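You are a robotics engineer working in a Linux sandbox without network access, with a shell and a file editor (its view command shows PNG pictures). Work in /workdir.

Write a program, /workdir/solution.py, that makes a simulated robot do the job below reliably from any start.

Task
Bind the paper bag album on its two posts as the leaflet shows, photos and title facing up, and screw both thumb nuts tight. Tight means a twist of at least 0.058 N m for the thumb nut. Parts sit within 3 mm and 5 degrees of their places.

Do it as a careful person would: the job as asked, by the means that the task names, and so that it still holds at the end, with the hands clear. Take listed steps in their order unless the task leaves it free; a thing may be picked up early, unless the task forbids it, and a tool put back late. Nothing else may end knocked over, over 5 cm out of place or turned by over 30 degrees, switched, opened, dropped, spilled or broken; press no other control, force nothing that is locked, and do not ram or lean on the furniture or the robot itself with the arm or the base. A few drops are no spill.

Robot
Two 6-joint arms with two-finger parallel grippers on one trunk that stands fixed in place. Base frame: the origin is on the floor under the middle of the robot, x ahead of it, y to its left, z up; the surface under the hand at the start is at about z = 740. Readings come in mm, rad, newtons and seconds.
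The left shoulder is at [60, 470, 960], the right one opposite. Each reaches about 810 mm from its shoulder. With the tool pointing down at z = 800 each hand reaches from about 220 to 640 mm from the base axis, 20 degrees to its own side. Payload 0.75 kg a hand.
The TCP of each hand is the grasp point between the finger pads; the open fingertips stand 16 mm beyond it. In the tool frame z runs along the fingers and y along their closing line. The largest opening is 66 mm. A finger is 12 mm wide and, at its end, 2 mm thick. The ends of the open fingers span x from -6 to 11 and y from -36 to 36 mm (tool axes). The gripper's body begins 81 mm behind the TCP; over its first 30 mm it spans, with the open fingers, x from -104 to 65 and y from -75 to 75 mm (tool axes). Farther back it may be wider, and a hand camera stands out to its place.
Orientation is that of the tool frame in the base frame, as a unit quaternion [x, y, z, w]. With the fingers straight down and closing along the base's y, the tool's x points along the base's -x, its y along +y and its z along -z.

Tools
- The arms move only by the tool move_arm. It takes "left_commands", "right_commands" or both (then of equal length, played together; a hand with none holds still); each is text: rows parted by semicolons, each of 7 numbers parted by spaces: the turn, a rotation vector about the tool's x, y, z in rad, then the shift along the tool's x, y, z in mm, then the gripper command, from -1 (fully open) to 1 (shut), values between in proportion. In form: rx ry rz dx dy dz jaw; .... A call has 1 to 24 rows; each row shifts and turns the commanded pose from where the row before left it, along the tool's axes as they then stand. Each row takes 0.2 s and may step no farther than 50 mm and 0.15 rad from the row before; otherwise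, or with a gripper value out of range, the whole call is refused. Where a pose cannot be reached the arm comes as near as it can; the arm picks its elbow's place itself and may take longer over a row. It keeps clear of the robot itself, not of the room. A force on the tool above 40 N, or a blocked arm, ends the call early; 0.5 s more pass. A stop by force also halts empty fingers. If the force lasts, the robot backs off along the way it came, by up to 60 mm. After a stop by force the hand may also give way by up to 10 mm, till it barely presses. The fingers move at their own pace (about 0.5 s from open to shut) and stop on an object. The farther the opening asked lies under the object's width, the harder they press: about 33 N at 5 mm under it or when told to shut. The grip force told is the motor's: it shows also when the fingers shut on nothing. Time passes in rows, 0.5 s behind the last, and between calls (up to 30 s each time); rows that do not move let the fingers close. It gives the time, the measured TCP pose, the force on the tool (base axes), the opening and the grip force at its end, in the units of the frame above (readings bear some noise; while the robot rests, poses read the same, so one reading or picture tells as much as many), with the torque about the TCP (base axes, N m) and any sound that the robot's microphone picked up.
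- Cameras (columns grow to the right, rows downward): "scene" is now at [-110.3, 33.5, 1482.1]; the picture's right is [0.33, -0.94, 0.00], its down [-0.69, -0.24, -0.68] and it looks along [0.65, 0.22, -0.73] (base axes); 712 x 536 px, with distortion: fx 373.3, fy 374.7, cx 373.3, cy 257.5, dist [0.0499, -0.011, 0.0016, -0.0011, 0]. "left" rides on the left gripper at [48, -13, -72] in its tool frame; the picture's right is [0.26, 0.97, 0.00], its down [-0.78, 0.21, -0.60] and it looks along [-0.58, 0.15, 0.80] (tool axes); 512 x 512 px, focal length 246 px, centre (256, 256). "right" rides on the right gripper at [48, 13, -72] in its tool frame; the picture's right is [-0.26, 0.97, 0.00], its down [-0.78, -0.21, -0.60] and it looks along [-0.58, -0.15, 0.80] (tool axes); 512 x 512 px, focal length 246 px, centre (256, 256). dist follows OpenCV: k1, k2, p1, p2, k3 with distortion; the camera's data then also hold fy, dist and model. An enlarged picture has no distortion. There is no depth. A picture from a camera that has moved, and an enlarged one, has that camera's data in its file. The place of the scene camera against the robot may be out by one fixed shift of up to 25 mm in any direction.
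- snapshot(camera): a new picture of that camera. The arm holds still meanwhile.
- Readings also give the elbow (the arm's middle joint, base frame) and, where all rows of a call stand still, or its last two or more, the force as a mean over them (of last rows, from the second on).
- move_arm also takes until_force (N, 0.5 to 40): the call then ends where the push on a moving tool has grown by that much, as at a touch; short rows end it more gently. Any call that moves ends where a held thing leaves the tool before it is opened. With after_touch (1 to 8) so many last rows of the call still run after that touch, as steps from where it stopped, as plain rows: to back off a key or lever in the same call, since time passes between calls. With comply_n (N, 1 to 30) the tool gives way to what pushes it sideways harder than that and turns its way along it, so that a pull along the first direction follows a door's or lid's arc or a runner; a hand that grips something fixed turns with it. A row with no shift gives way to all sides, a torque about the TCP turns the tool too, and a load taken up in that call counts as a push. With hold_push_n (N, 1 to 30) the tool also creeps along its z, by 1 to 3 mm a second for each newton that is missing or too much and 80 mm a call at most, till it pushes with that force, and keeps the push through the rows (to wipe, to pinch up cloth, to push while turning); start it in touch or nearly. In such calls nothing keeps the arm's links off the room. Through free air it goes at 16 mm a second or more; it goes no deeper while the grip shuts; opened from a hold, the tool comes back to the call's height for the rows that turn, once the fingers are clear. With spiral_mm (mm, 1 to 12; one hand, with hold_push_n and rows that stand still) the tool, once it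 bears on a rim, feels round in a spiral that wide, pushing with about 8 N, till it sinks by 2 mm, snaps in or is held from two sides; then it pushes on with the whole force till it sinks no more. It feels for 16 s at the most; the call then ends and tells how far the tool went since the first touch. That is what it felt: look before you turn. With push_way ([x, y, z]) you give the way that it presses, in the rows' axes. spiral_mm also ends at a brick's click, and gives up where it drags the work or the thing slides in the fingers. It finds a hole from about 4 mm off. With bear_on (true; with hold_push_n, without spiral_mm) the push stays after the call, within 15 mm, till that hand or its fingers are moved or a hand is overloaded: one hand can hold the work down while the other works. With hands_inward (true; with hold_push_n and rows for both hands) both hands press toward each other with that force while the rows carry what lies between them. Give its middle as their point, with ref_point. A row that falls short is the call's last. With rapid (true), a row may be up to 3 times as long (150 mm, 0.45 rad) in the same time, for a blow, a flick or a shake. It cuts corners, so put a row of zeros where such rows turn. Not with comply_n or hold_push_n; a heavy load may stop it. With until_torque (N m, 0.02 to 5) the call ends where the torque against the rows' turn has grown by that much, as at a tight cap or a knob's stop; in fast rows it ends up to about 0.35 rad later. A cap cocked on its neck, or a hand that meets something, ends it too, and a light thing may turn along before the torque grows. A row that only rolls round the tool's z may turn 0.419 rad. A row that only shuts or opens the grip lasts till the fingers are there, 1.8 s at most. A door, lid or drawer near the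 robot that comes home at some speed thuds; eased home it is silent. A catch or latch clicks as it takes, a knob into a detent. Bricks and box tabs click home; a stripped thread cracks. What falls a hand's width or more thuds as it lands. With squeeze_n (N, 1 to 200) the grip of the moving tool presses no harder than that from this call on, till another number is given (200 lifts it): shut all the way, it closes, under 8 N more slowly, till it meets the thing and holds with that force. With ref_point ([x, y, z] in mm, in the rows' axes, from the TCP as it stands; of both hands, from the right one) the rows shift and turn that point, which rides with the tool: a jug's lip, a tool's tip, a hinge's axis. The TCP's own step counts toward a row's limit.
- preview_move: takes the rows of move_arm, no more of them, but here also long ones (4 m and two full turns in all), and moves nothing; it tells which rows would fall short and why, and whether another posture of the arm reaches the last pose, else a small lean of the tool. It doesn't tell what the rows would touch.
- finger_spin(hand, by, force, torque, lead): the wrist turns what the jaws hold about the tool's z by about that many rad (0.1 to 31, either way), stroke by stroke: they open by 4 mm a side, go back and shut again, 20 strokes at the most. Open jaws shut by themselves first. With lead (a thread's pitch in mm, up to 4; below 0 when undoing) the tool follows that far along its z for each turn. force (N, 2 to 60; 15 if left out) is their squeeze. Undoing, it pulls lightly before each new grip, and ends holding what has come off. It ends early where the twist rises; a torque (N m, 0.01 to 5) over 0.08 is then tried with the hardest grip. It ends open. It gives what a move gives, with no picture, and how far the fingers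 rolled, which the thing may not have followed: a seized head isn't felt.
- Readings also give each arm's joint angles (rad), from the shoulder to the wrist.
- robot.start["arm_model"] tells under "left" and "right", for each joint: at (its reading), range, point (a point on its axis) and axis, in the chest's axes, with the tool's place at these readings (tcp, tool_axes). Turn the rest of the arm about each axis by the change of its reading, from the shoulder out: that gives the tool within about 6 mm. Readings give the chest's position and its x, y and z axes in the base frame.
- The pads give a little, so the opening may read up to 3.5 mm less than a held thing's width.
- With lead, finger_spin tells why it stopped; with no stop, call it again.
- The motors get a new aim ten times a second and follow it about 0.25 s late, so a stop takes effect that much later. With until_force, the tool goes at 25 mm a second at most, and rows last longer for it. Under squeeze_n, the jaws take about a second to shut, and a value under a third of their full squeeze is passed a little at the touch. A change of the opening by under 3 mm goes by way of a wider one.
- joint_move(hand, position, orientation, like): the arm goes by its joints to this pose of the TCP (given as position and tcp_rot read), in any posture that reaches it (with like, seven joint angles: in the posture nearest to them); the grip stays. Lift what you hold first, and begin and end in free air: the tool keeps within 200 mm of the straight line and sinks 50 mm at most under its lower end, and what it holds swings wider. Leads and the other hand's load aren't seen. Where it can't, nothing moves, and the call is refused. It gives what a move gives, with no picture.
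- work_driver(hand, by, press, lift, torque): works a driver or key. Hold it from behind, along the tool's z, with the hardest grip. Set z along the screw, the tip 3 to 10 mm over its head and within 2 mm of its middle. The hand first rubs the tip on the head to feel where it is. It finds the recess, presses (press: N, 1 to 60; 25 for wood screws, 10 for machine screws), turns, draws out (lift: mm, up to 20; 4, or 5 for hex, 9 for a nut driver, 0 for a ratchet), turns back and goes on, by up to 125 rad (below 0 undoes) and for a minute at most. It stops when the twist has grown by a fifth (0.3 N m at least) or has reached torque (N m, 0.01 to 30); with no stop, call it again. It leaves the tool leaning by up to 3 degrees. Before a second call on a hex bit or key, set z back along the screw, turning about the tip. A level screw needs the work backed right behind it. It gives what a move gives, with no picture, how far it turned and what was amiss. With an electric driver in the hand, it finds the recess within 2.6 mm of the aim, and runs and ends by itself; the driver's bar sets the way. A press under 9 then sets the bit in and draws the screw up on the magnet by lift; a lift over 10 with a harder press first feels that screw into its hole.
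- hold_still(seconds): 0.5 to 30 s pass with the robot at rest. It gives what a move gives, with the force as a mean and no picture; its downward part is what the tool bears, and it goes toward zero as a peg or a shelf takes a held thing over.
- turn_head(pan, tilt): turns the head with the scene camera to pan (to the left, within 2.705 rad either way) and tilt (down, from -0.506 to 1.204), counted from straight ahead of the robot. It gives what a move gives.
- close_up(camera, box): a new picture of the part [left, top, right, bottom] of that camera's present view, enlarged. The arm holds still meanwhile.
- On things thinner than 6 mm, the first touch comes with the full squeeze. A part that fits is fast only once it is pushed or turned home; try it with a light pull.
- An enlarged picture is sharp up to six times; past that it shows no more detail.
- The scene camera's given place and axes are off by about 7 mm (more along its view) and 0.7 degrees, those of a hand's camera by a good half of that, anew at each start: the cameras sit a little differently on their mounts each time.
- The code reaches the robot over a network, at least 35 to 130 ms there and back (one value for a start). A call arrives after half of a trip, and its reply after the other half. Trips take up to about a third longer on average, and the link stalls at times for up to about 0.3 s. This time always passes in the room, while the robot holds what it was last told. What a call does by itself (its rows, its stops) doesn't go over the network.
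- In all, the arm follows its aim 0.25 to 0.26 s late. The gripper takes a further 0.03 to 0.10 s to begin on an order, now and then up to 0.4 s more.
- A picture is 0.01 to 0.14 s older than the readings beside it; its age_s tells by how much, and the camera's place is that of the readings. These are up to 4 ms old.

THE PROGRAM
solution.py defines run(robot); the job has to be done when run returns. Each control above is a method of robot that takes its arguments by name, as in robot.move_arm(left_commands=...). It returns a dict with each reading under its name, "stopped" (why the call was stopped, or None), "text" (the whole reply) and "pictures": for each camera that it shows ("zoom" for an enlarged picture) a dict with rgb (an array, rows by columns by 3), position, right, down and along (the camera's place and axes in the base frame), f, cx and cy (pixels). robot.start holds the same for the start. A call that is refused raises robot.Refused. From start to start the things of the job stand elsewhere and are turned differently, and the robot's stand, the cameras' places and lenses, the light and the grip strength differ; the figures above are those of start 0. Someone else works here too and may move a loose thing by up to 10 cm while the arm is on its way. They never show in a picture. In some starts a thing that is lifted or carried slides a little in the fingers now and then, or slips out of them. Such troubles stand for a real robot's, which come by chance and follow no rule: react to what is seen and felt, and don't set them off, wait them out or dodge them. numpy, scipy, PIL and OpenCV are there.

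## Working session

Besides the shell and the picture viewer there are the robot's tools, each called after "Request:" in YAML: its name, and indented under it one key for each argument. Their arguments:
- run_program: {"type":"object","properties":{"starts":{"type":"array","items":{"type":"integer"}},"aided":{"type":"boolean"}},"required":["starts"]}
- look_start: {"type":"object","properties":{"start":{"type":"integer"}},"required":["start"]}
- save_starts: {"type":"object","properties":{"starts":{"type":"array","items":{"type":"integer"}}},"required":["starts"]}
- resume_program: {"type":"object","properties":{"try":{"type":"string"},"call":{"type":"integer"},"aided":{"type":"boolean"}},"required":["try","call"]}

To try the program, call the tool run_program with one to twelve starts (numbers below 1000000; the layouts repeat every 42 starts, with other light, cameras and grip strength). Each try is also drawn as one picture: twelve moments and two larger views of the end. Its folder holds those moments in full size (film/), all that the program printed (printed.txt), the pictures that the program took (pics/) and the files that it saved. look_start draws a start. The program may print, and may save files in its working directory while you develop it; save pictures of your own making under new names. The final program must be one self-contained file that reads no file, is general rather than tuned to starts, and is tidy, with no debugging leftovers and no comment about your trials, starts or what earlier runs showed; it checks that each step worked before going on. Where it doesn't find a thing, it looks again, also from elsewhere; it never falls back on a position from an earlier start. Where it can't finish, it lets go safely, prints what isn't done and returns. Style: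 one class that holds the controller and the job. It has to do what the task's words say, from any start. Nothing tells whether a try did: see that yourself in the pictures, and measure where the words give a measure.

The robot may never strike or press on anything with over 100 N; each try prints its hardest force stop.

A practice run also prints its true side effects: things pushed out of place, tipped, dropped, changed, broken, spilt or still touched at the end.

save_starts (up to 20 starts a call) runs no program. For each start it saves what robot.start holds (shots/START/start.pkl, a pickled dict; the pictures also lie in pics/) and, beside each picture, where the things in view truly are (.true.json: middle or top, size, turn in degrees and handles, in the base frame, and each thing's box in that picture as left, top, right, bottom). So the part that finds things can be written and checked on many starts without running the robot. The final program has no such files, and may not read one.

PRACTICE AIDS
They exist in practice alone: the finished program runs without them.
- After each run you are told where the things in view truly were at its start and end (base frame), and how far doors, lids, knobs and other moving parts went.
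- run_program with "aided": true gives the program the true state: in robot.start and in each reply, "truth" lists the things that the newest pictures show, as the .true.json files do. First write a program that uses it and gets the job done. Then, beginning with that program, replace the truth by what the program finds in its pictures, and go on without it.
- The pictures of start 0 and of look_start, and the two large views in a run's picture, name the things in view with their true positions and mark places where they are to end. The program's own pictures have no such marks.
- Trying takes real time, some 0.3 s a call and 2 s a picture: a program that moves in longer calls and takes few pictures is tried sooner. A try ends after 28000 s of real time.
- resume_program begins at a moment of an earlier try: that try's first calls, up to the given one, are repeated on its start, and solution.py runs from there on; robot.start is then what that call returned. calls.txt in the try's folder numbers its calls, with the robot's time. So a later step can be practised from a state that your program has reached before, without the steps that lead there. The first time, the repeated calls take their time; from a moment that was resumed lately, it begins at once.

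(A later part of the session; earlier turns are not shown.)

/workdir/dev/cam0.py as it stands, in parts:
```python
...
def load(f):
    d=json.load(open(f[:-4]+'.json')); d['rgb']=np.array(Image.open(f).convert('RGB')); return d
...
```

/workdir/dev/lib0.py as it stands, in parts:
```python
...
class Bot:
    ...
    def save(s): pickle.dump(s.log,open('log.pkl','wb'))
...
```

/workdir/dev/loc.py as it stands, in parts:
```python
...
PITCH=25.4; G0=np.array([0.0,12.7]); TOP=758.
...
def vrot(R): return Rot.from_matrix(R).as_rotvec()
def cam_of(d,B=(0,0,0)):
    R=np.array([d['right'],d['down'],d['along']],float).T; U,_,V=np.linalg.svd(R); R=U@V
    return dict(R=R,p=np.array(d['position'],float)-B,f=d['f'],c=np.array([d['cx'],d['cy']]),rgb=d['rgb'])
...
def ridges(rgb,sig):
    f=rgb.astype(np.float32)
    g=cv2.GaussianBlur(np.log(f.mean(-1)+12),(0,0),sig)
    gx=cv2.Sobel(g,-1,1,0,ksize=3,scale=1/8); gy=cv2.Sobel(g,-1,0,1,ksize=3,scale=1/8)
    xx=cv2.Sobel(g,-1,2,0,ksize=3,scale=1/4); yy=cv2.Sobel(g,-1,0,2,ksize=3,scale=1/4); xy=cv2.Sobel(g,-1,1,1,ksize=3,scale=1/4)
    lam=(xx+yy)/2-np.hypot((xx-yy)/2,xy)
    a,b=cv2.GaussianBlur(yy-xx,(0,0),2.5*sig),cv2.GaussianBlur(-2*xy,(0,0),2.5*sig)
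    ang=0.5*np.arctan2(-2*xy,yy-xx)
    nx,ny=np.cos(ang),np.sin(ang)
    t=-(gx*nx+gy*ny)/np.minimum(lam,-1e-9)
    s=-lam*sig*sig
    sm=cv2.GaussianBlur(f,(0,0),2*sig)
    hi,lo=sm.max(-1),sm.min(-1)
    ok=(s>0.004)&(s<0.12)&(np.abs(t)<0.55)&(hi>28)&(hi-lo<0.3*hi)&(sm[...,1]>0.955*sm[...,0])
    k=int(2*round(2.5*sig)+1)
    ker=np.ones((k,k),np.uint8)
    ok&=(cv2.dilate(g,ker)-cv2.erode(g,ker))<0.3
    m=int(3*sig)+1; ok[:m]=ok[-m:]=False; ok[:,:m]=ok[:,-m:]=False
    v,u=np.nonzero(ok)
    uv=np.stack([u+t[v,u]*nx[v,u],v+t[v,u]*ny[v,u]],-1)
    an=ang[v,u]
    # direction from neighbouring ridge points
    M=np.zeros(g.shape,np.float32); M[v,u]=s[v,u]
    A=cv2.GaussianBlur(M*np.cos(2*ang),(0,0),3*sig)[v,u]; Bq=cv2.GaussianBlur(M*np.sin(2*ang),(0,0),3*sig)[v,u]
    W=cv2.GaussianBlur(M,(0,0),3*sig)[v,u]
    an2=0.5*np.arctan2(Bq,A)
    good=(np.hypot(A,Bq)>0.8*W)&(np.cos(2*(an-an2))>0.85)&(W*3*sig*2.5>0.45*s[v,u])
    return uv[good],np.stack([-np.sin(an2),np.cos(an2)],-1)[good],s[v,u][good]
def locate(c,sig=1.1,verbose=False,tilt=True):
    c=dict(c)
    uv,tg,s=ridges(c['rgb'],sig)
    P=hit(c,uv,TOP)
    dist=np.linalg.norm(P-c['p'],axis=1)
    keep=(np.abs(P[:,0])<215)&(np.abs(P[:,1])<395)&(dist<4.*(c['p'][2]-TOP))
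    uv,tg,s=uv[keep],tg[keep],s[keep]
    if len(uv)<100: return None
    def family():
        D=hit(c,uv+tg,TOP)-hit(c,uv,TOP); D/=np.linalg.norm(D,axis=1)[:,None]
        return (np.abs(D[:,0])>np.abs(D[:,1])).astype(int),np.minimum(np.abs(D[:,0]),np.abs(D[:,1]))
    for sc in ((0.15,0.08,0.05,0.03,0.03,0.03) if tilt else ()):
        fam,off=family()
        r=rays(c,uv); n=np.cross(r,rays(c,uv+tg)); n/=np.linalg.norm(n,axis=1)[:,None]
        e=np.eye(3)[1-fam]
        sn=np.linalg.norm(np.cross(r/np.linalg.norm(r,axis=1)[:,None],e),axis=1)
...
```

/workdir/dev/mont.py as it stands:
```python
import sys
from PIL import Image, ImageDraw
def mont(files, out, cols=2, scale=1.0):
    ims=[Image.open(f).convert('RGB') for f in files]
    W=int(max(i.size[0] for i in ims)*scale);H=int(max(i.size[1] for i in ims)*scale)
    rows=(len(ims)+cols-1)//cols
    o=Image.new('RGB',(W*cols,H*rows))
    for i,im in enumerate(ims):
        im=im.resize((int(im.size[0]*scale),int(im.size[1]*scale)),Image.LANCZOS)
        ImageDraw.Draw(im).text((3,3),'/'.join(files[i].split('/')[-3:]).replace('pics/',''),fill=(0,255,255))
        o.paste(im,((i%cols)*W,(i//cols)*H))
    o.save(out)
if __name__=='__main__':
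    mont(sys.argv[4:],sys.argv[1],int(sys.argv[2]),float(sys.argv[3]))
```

```bash
cd /workdir; cat > /tmp/a.py <<'E'
import sys,glob,pickle; sys.path.insert(0,'dev')
from loc import *
np.set_printoptions(precision=2, suppress=True, linewidth=200)
out=[]
for run in ('007_start8','007_start13','007_start19'):
    L=pickle.load(open(f'runs/{run}/log.pkl','rb'))
    B=np.array([t for t in L[0][2]['truth'] if 'board' in t['name']][0]['centre']); B[2]=0
    for i,(n,k,r) in enumerate(L):
        if 'left_position' in r: last=r
        if n in('snapshot','close_up') and k['camera']!='scene':
            h=k['camera']; pic=list(r['pictures'].values())[0]
            c0=cam_of(pic,B); c=locate(c0)
            if c is None: print(run,i,'fail'); continue
            sh=np.round((c['p']-c0['p'])[:2]/PITCH)*PITCH; c['p'][:2]-=sh; c['P'][:,:2]-=sh
            q=np.array(last[h+'_joint angles'])[[0,1,3,4,5,6]]
            if run[-2:]!='19': print(run[4:],i,n[0],h[0],c['n'],round(c['frac'],2),round(c['rms'],2),c['p']-c0['p'],np.degrees(vrot(c['R']@c0['R'].T)),'tool',np.degrees(vrot(c['R']@c0['R'].T))@Rot.from_quat(last[h+'_tcp_rot']).as_matrix())
            c.update(run=run,i=i,h=h,c0={k:v for k,v in c0.items() if k!='rgb'},q=q,B=B,kind=n,last={k:v for k,v in last.items() if k!='pictures'}); out.append(c)
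pickle.dump(out,open('/tmp/cal.pkl','wb'))
E
python3 /tmp/a.py
```

```text
007_start8 5 fail
007_start8 7 fail
007_start8 9 fail
007_start8 12 fail
007_start8 13 fail
007_start8 16 fail
007_start8 18 fail
007_start8 20 fail
007_start8 22 fail
007_start8 23 fail
007_start8 25 fail
007_start8 27 fail
007_start8 29 fail
007_start8 31 fail
007_start8 32 fail
007_start8 34 fail
007_start8 36 fail
007_start8 40 fail
007_start8 42 fail
007_start8 44 fail
007_start8 46 fail
007_start8 47 fail
007_start8 49 fail
007_start8 51 fail
007_start8 53 fail
007_start8 55 fail
007_start8 56 fail
007_start8 58 fail
007_start8 60 fail
007_start8 62 fail
007_start8 64 fail
007_start8 65 fail
007_start8 67 fail
007_start8 69 fail
007_start13 5 fail
007_start13 7 fail
007_start13 9 fail
007_start13 11 fail
007_start13 12 fail
007_start13 14 fail
007_start13 16 fail
007_start13 18 fail
007_start13 20 fail
007_start13 21 fail
007_start13 23 fail
007_start13 25 fail
007_start13 27 fail
007_start13 29 fail
007_start13 30 fail
007_start13 32 fail
007_start13 35 fail
start13 39 s r 742 0.74 0.25 [-1.62 -0.22 -0.14] [-0.72  0.83  2.98] tool [ 0.65  1.04 -2.93]
start13 41 s r 527 0.93 0.23 [ 7.87  1.55 -2.55] [-1.24  1.32  2.91] tool [ 0.77 -1.7  -2.88]
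start13 44 s r 1149 0.89 0.32 [-4.75 -1.06  0.75] [-1.02  0.47  2.76] tool [ 0.44  1.05 -2.75]
start13 46 s r 1830 0.93 0.25 [-3.66 -2.73  0.37] [-0.77  0.61  2.79] tool [ 0.13  1.02 -2.77]
start13 47 c r 2796 0.95 0.29 [-3.98 -1.88  0.26] [-0.95  0.53  2.77] tool [ 0.29  1.13 -2.73]
start13 49 s r 1014 0.88 0.28 [-0.85  2.31  0.91] [-0.06  1.07  2.99] tool [ 1.03  1.03 -2.82]
start13 51 s r 1539 0.77 0.26 [-2.91 -4.34 -0.12] [-0.9   0.36  2.77] tool [-0.13  0.96 -2.77]
start13 53 s r 1641 0.71 0.28 [ 0.38  0.94 -0.06] [-1.23  0.69  2.85] tool [ 1.29  0.68 -2.82]
start13 55 s r 1522 0.81 0.23 [ 4.88  1.24 -1.3 ] [-0.73  0.47  3.05] tool [ 1.03 -0.82 -2.88]
start13 56 c r 2895 0.86 0.35 [ 6.13  1.36 -1.76] [-0.7   0.77  3.06] tool [ 1.32 -0.84 -2.83]
start13 58 s r 1277 0.64 0.3 [-0.43  0.19 -0.39] [-0.97  0.71  2.94] tool [ 1.16  0.79 -2.85]
start13 60 s r 1550 0.91 0.23 [ 4.46  0.32 -3.36] [-1.14  0.57  2.76] tool [ 0.32 -1.19 -2.78]
start13 62 s r 1406 0.83 0.23 [-0.02 -0.3  -1.43] [-1.14  0.65  2.89] tool [ 1.11  0.43 -2.94]
start13 64 s r 910 0.91 0.23 [-0.35  4.71 -0.8 ] [-0.92  0.66  2.92] tool [ 1.42 -0.12 -2.78]
start13 65 c r 1824 0.9 0.38 [ 0.08  3.9  -0.55] [-0.75  0.75  3.  ] tool [ 1.37  0.06 -2.87]
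start13 67 s r 915 0.69 0.29 [-2.23 -3.13  0.95] [-0.72  0.82  2.84] tool [ 0.26  1.06 -2.84]
start13 69 s r 1660 0.8 0.24 [-0.37  1.09 -0.74] [-0.75  0.59  2.95] tool [ 1.34  0.31 -2.78]
```

```bash
cd /workdir; python3 dev/mont.py /tmp/m.png 8 0.5 shots/{0,1,2,3,4,5,6,7,8,9,10,11,12,13,14,15,16,17,18,19,20,21,22,23,24,25,26,27,28,29,30,31,32,33,34,35,36,37,38,39}/pics/000_left.png
```

```text
(no output)
```

View /tmp/m.png

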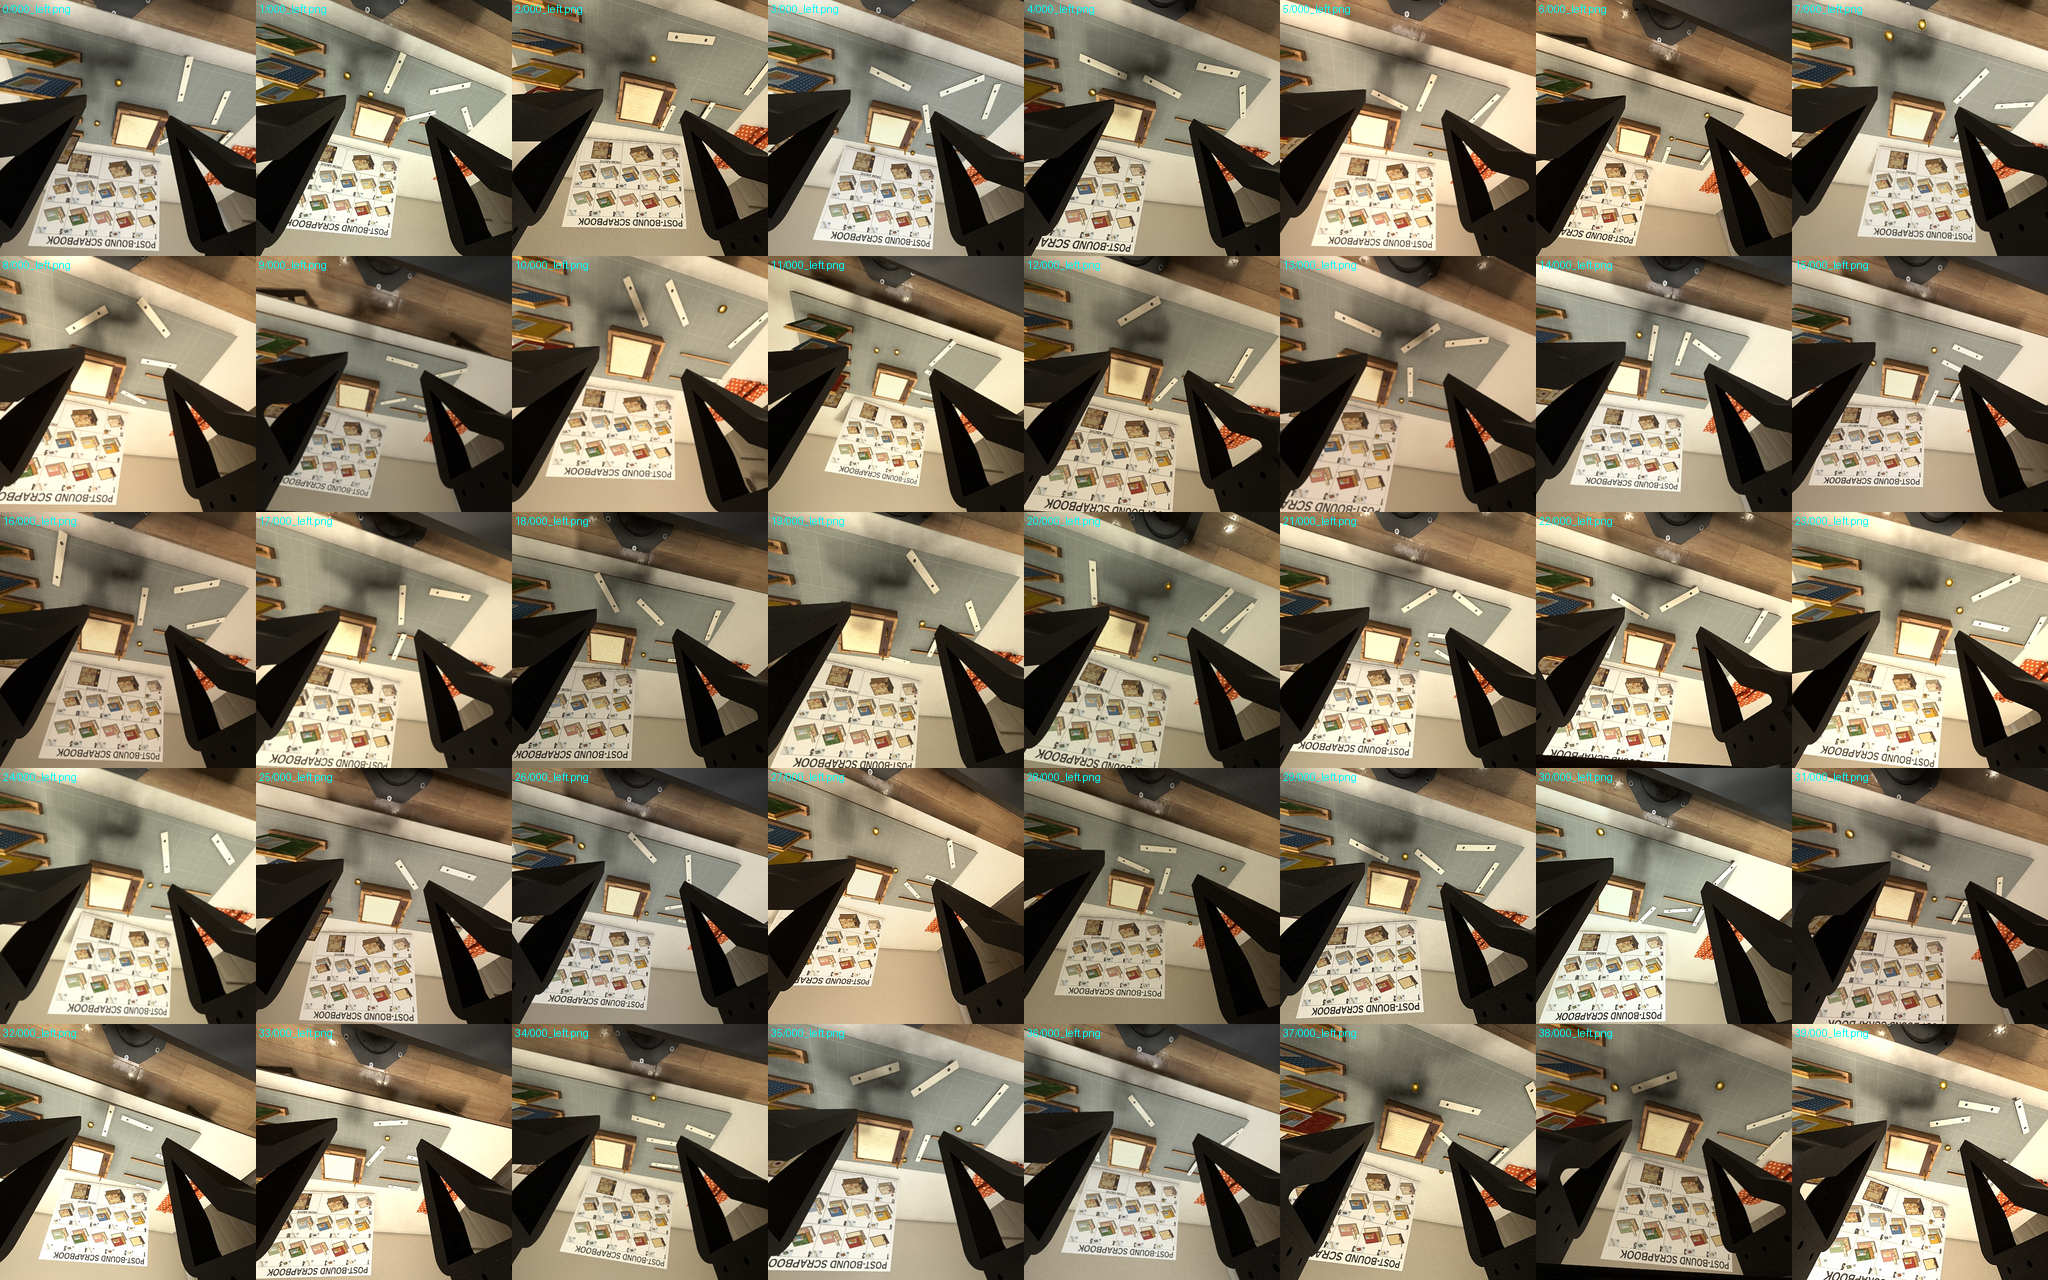

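```bash
cd /workdir; python3 - <<'E'
s=open('dev/loc.py').read()
s=s.replace("&(hi-lo<0.3*hi)&(sm[...,1]>0.955*sm[...,0])","&(hi-lo<0.42*hi)")
s=s.replace("""    return uv[good],np.stack([-np.sin(an2),np.cos(an2)],-1)[good],s[v,u][good]""","""    col=np.log(sm[v,u]+8); col=col[:,[0,2]]-col[:,1:2]
    return uv[good],np.stack([-np.sin(an2),np.cos(an2)],-1)[good],s[v,u][good],col[good]""")
s=s.replace("uv,tg,s=ridges(c['rgb'],sig)","uv,tg,s,col=ridges(c['rgb'],sig)")
s=s.replace("""    uv,tg,s=uv[keep],tg[keep],s[keep]
    if len(uv)<100: return None""","""    inner=keep&(np.abs(P[:,0])<160)&(np.abs(P[:,1])<340)
    if inner.sum()<100: return None
    c['mat']=np.median(col[inner],0)
    keep&=(np.abs(col-c['mat'])<[0.06,0.08]).all(1)
    uv,tg,s=uv[keep],tg[keep],s[keep]""")
open('dev/loc.py','w').write(s)
E
python3 /tmp/a.py | head -70
```

```text
start8 5 s l 1946 0.89 0.28 [-0.16 -0.44  0.59] [ 1.9  -0.58  1.83] tool [-0.8   1.87 -1.77]
start8 7 s l 2837 0.9 0.35 [ 1.87 -1.05  2.26] [ 1.74 -0.4   1.19] tool [ 0.57  1.73 -1.13]
start8 9 s l 1053 0.84 0.3 [ 2.29 -0.15  2.51] [2.08 0.01 1.3 ] tool [-0.78  1.75 -1.52]
start8 12 s l 2371 0.97 0.29 [-0.13  0.11 -3.26] [1.99 0.34 1.16] tool [ 0.67 -1.98 -1.04]
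start8 13 c l 4046 0.97 0.34 [-0.14  0.82 -3.22] [1.88 0.35 1.16] tool [ 0.62 -1.87 -1.05]
start8 16 s l 2019 0.89 0.29 [-0.62 -2.04  1.85] [ 2.08 -0.42  2.16] tool [-1.33  1.44 -2.3 ]
start8 18 s l 2587 0.86 0.3 [ 1.57 -2.17  1.96] [ 2.55 -0.73  1.95] tool [-1.16  1.6  -2.63]
start8 20 s l 2385 0.97 0.23 [ 0.41 -2.48 -1.42] [2.9  1.38 1.23] tool [-2.25 -1.07 -2.37]
start8 22 s l 2563 0.94 0.27 [ 1.14 -0.42 -2.34] [ 2.18 -1.04  2.  ] tool [-1.59 -1.97 -1.86]
start8 23 c l 3624 0.97 0.31 [ 2.13 -0.31 -1.93] [ 2.15 -0.82  1.97] tool [-1.66 -1.76 -1.82]
start8 25 s l 2485 0.94 0.3 [ 1.93  0.11 -1.11] [ 1.95 -0.57  1.62] tool [-2.15 -0.24 -1.42]
start8 27 s l 2474 0.92 0.29 [ 0.42  0.93 -2.24] [ 2.3  -0.05  1.54] tool [-0.53 -2.2  -1.59]
start8 29 s l 1655 0.84 0.3 [ 1.1   0.92 -0.65] [ 1.97 -0.02  1.34] tool [-1.88  0.55 -1.36]
start8 31 s l 2584 0.96 0.28 [-0.53 -0.13 -2.83] [2.12 0.24 1.21] tool [ 0.71 -2.06 -1.14]
start8 32 c l 4785 0.99 0.3 [-0.13  0.12 -2.81] [2.07 0.32 1.19] tool [ 0.61 -2.04 -1.12]
start8 34 s l 1904 0.93 0.28 [ 0.84 -0.65  0.5 ] [1.78 0.23 1.79] tool [-1.48  1.07 -1.76]
start8 36 s l 3084 0.9 0.3 [ 0.67 -0.19  0.62] [1.71 0.16 1.21] tool [-1.03  1.43 -1.14]
start8 40 s r 217 0.8 0.23 [ -7.27 -11.74   9.  ] [-8.82 -2.41 -2.33] tool [ 6.93 -6.06  2.05]
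007_start8 42 fail
007_start8 44 fail
start8 46 s r 100 0.67 0.25 [ 4.87 -5.97 -7.88] [ -5.52 -10.36  -0.03] tool [ -4.08 -11.01  -0.33]
start8 47 c r 283 0.81 0.25 [-2.17  7.24  4.07] [-2.8  -1.55 -0.83] tool [ 0.65 -3.12  0.85]
start8 49 s r 108 0.57 0.35 [-5.81 -8.36 12.48] [-9.73 -2.07 -1.13] tool [ 2.53 -9.53  1.74]
start8 51 s r 102 0.86 0.4 [ -0.5  -12.61   5.76] [-3.96 -1.07 -1.45] tool [ 2.73 -2.95  1.66]
start8 53 s r 89 0.54 0.18 [4.67 5.74 8.36] [-10.99  -7.34  -3.23] tool [-0.04 13.05  3.84]
start8 55 s r 171 0.64 0.29 [6.65 4.82 4.7 ] [-2.24  0.69 -1.14] tool [2.06 1.15 1.1 ]
start8 56 c r 621 0.84 0.33 [-4.24  6.05  4.97] [-2.52 -1.69 -1.14] tool [ 2.84 -1.11  1.11]
start8 58 s r 79 0.54 0.26 [ 1.27  6.59 12.63] [-7.48 -6.9  -1.24] tool [2.91 9.75 1.29]
007_start8 60 fail
start8 62 s r 126 0.68 0.25 [ 9.5  -2.67 14.04] [-6.25 -9.09 -0.48] tool [ 9.91 -4.81  0.85]
start8 64 s r 108 0.86 0.22 [10.07 -2.34  7.55] [-6.66 -4.92  0.01] tool [7.84 0.96 2.5 ]
start8 65 c r 298 0.89 0.34 [3.2  9.44 7.83] [-3.97 -1.09 -0.59] tool [3.29 1.91 1.68]
start8 67 s r 197 0.55 0.35 [-11.83   8.02   9.69] [-3.4   1.99 -0.62] tool [-0.25  3.93  0.66]
start8 69 s r 244 0.54 0.42 [-1.34 11.58 -0.67] [-8.9   8.02 -1.16] tool [ 9.01 -7.83  1.52]
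start13 5 s l 1782 0.76 0.32 [0.22 1.84 3.67] [-1.31  2.63  3.6 ] tool [ 1.19  2.5  -3.73]
start13 7 s l 1856 0.87 0.3 [-2.32  4.55  0.05] [-1.84  2.32  3.95] tool [ 2.53 -1.04 -4.11]
start13 9 s l 1048 0.7 0.28 [-1.88  2.23  2.16] [-2.09  2.15  3.56] tool [ 2.67  1.65 -3.44]
start13 11 s l 809 0.66 0.31 [-3.42  3.13  1.13] [-1.94  1.91  3.85] tool [ 3.11  0.08 -3.55]
start13 12 c l 2434 0.86 0.36 [-2.2   2.59  2.12] [-1.8   2.18  3.82] tool [ 3.19  0.38 -3.5 ]
start13 14 s l 2546 0.96 0.23 [7.9  0.91 3.97] [-2.02  2.13  3.82] tool [-0.75  1.88 -4.37]
start13 16 s l 2357 0.94 0.26 [-0.81  3.87  5.71] [-1.6   1.61  2.37] tool [ 2.46  1.45 -1.61]
start13 18 s l 2343 0.81 0.28 [0.95 1.61 4.3 ] [-1.37  2.54  3.55] tool [ 1.41  2.61 -3.48]
start13 20 s l 2097 0.95 0.28 [ 4.41 -1.51  6.03] [-1.61  2.1   3.51] tool [ 0.81  2.64 -3.41]
start13 21 c l 3897 0.93 0.29 [ 4.13 -0.94  5.9 ] [-1.78  2.01  3.51] tool [ 0.98  2.71 -3.34]
start13 23 s l 2208 0.96 0.29 [8.42 2.68 2.19] [-1.38  2.63  3.79] tool [-1.66  0.66 -4.47]
start13 25 s l 2884 0.86 0.28 [-1.38  4.5   1.99] [-1.81  2.72  3.45] tool [ 2.5   0.94 -3.94]
start13 27 s l 2705 0.93 0.28 [5.56 0.19 6.49] [-1.02  2.74  3.07] tool [-0.37  2.44 -3.44]
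start13 29 s l 2331 0.87 0.28 [5.2  1.77 5.99] [-2.02  2.19  3.04] tool [-0.31  2.7  -3.28]
start13 30 c l 3899 0.92 0.28 [5.08 1.2  6.03] [-1.9   2.16  3.02] tool [-0.33  2.58 -3.26]
start13 32 s l 2100 0.82 0.28 [-1.11  7.05  1.5 ] [-1.47  2.71  3.48] tool [ 2.81 -0.21 -3.69]
start13 35 s l 2417 0.96 0.24 [5.32 1.11 2.68] [-2.01  1.47  3.5 ] tool [-1.48  1.83 -3.6 ]
start13 39 s r 737 0.75 0.25 [-1.63 -0.23 -0.15] [-0.72  0.82  2.98] tool [ 0.65  1.04 -2.93]
start13 41 s r 517 0.92 0.23 [ 7.77  1.43 -2.56] [-1.21  1.3   2.92] tool [ 0.76 -1.66 -2.88]
start13 44 s r 1105 0.88 0.33 [-4.8  -1.36  0.74] [-0.97  0.46  2.75] tool [ 0.41  1.01 -2.74]
start13 46 s r 1813 0.93 0.25 [-3.67 -2.72  0.38] [-0.77  0.6   2.79] tool [ 0.13  1.02 -2.77]
start13 47 c r 2784 0.95 0.29 [-3.97 -1.86  0.26] [-0.96  0.54  2.77] tool [ 0.29  1.14 -2.74]
start13 49 s r 986 0.88 0.28 [-0.81  2.24  0.87] [-0.05  1.08  2.98] tool [ 1.01  1.04 -2.82]
start13 51 s r 1524 0.77 0.26 [-2.95 -4.34 -0.11] [-0.9   0.35  2.77] tool [-0.13  0.96 -2.77]
start13 53 s r 1646 0.76 0.28 [ 0.09  1.06 -0.14] [-1.26  0.62  2.84] tool [ 1.32  0.61 -2.82]
start13 55 s r 1507 0.81 0.23 [ 4.87  1.17 -1.3 ] [-0.72  0.47  3.04] tool [ 1.03 -0.8  -2.88]
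start13 56 c r 2887 0.86 0.35 [ 6.12  1.34 -1.76] [-0.7   0.77  3.06] tool [ 1.32 -0.84 -2.83]
start13 58 s r 1221 0.64 0.3 [-0.16  0.25 -0.26] [-0.98  0.77  2.94] tool [ 1.16  0.85 -2.85]
start13 60 s r 1529 0.91 0.23 [ 4.5   0.4  -3.36] [-1.15  0.58  2.76] tool [ 0.33 -1.21 -2.78]
start13 62 s r 1405 0.83 0.23 [-0.02 -0.3  -1.43] [-1.14  0.65  2.89] tool [ 1.11  0.43 -2.94]
start13 64 s r 899 0.92 0.23 [-0.34  4.68 -0.8 ] [-0.92  0.66  2.92] tool [ 1.42 -0.12 -2.78]
start13 65 c r 1833 0.91 0.39 [ 0.08  3.92 -0.56] [-0.75  0.75  3.  ] tool [ 1.37  0.06 -2.87]
start13 67 s r 912 0.7 0.29 [-2.22 -3.13  0.95] [-0.72  0.83  2.84] tool [ 0.26  1.06 -2.84]
start13 69 s r 1642 0.85 0.24 [-0.3   1.13 -0.73] [-0.76  0.6   2.95] tool [ 1.36  0.33 -2.78]
```

```bash
cd /workdir; cat > dev/show.py <<'E'
import sys,pickle,numpy as np,cv2
from PIL import Image
def tile(ims,cols,out='/tmp/m.png',scale=1):
    H=max(i.shape[0] for i in ims); W=max(i.shape[1] for i in ims)
    rows=(len(ims)+cols-1)//cols; o=np.zeros((H*rows,W*cols,3),np.uint8)
    for k,i in enumerate(ims):
        if i.ndim==2: i=np.dstack([i]*3)
        o[k//cols*H:k//cols*H+i.shape[0],k%cols*W:k%cols*W+i.shape[1]]=i
    if scale!=1: o=cv2.resize(o,None,fx=scale,fy=scale,interpolation=cv2.INTER_AREA if scale<1 else cv2.INTER_CUBIC)
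    Image.fromarray(o).save(out)
def label(im,t):
    im=np.ascontiguousarray(im).copy(); cv2.putText(im,str(t),(4,16),0,0.55,(0,255,255),1,cv2.LINE_AA); return im
if __name__=='__main__':
    L=pickle.load(open(f'/workdir/runs/{sys.argv[1]}/log.pkl','rb'))
    idx=[int(a) for a in sys.argv[4:]] or [i for i,l in enumerate(L) if i and l[2].get('pictures')]
    tile([label(list(L[i][2]['pictures'].values())[0]['rgb'],i) for i in idx],int(sys.argv[2]),scale=float(sys.argv[3]))
E
python3 dev/show.py 007_start8 3 1 40 42 47 53 56 67
```

```text
(no output)
```

View /tmp/m.png

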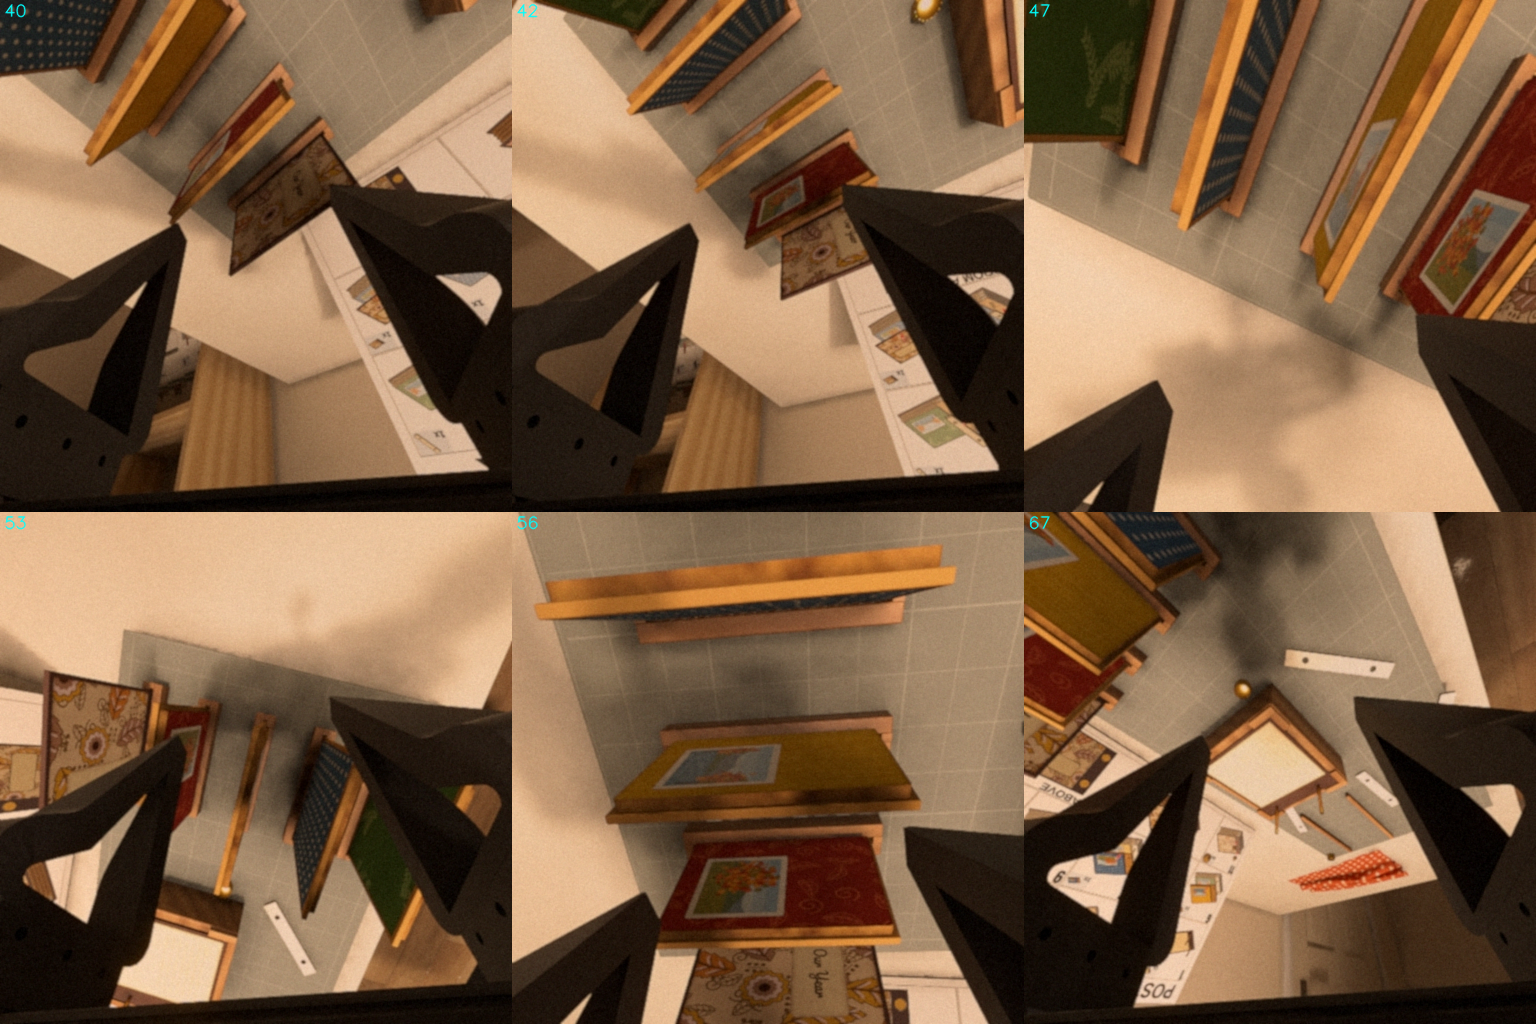

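```bash
cd /workdir; sed -i 's/&(hi-lo<0.42\*hi)/\&(hi-lo<0.6*hi)/' dev/loc.py; python3 /tmp/a.py | grep 'start8.* r \|fail'; cat > /tmp/b.py <<'E'
import sys,pickle; sys.path.insert(0,'dev')
from loc import *; from show import *
L=pickle.load(open('runs/007_start8/log.pkl','rb'))
ims=[]
for i in (40,53,67):
  for sig in (1.1,1.5):
    rgb=list(L[i][2]['pictures'].values())[0]['rgb']
    uv,tg,s,col=ridges(rgb,sig); im=rgb.copy()
    for q,ss in zip(uv,s): im[int(round(q[1])),int(round(q[0]))]=(0,255,0) if ss>0.008 else (0,0,255)
    ims.append(im)
tile(ims[::2]+ims[1::2],3)
E
python3 /tmp/b.py
```

```text
start8 40 s r 214 0.8 0.23 [ -7.75 -12.06   8.57] [-8.74 -2.52 -2.31] tool [ 6.82 -6.12  2.03]
007_start8 42 fail
007_start8 44 fail
start8 46 s r 99 0.73 0.35 [-9.46  1.12 -6.08] [-1.68 -8.25 -0.76] tool [-5.1  -6.74  0.38]
start8 47 c r 303 0.73 0.28 [-2.17  7.07  4.08] [-2.76 -1.54 -0.84] tool [ 0.63 -3.1   0.85]
start8 49 s r 76 0.58 0.33 [ 6.04  7.1  24.53] [-8.37  3.7   1.09] tool [ 7.32 -5.56  0.63]
start8 51 s r 84 0.74 0.27 [-12.33  -3.71  -4.48] [ -5.8  -12.67   1.16] tool [ -1.26 -13.84  -1.51]
start8 53 s r 87 0.55 0.23 [ 2.88 -8.53 11.48] [-12.42  -7.07  -4.47] tool [-1.35 14.16  4.68]
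start8 55 s r 164 0.63 0.27 [2.8  8.61 4.8 ] [-3.03 -0.16 -1.13] tool [3.02 0.49 1.08]
start8 56 c r 613 0.81 0.32 [-4.24  6.    4.92] [-2.51 -1.7  -1.13] tool [ 2.83 -1.12  1.1 ]
start8 58 s r 116 0.57 0.26 [ 5.35  3.5  14.32] [-6.76 -6.03 -1.35] tool [2.46 8.71 1.41]
007_start8 60 fail
007_start8 62 fail
start8 64 s r 103 0.79 0.21 [ 2.98 -3.    3.81] [-6.6  -0.99  0.19] tool [5.29 3.78 1.51]
start8 65 c r 302 0.89 0.36 [-0.88 11.91  6.26] [-4.54 -1.86 -0.48] tool [4.22 1.74 1.86]
start8 67 s r 220 0.64 0.27 [7.74 7.12 3.85] [-3.    1.02 -0.83] tool [0.49 3.15 0.75]
start8 69 s r 237 0.52 0.41 [-4.4  11.1  -1.06] [-8.8   7.48 -1.16] tool [ 8.47 -7.8   1.5 ]
```

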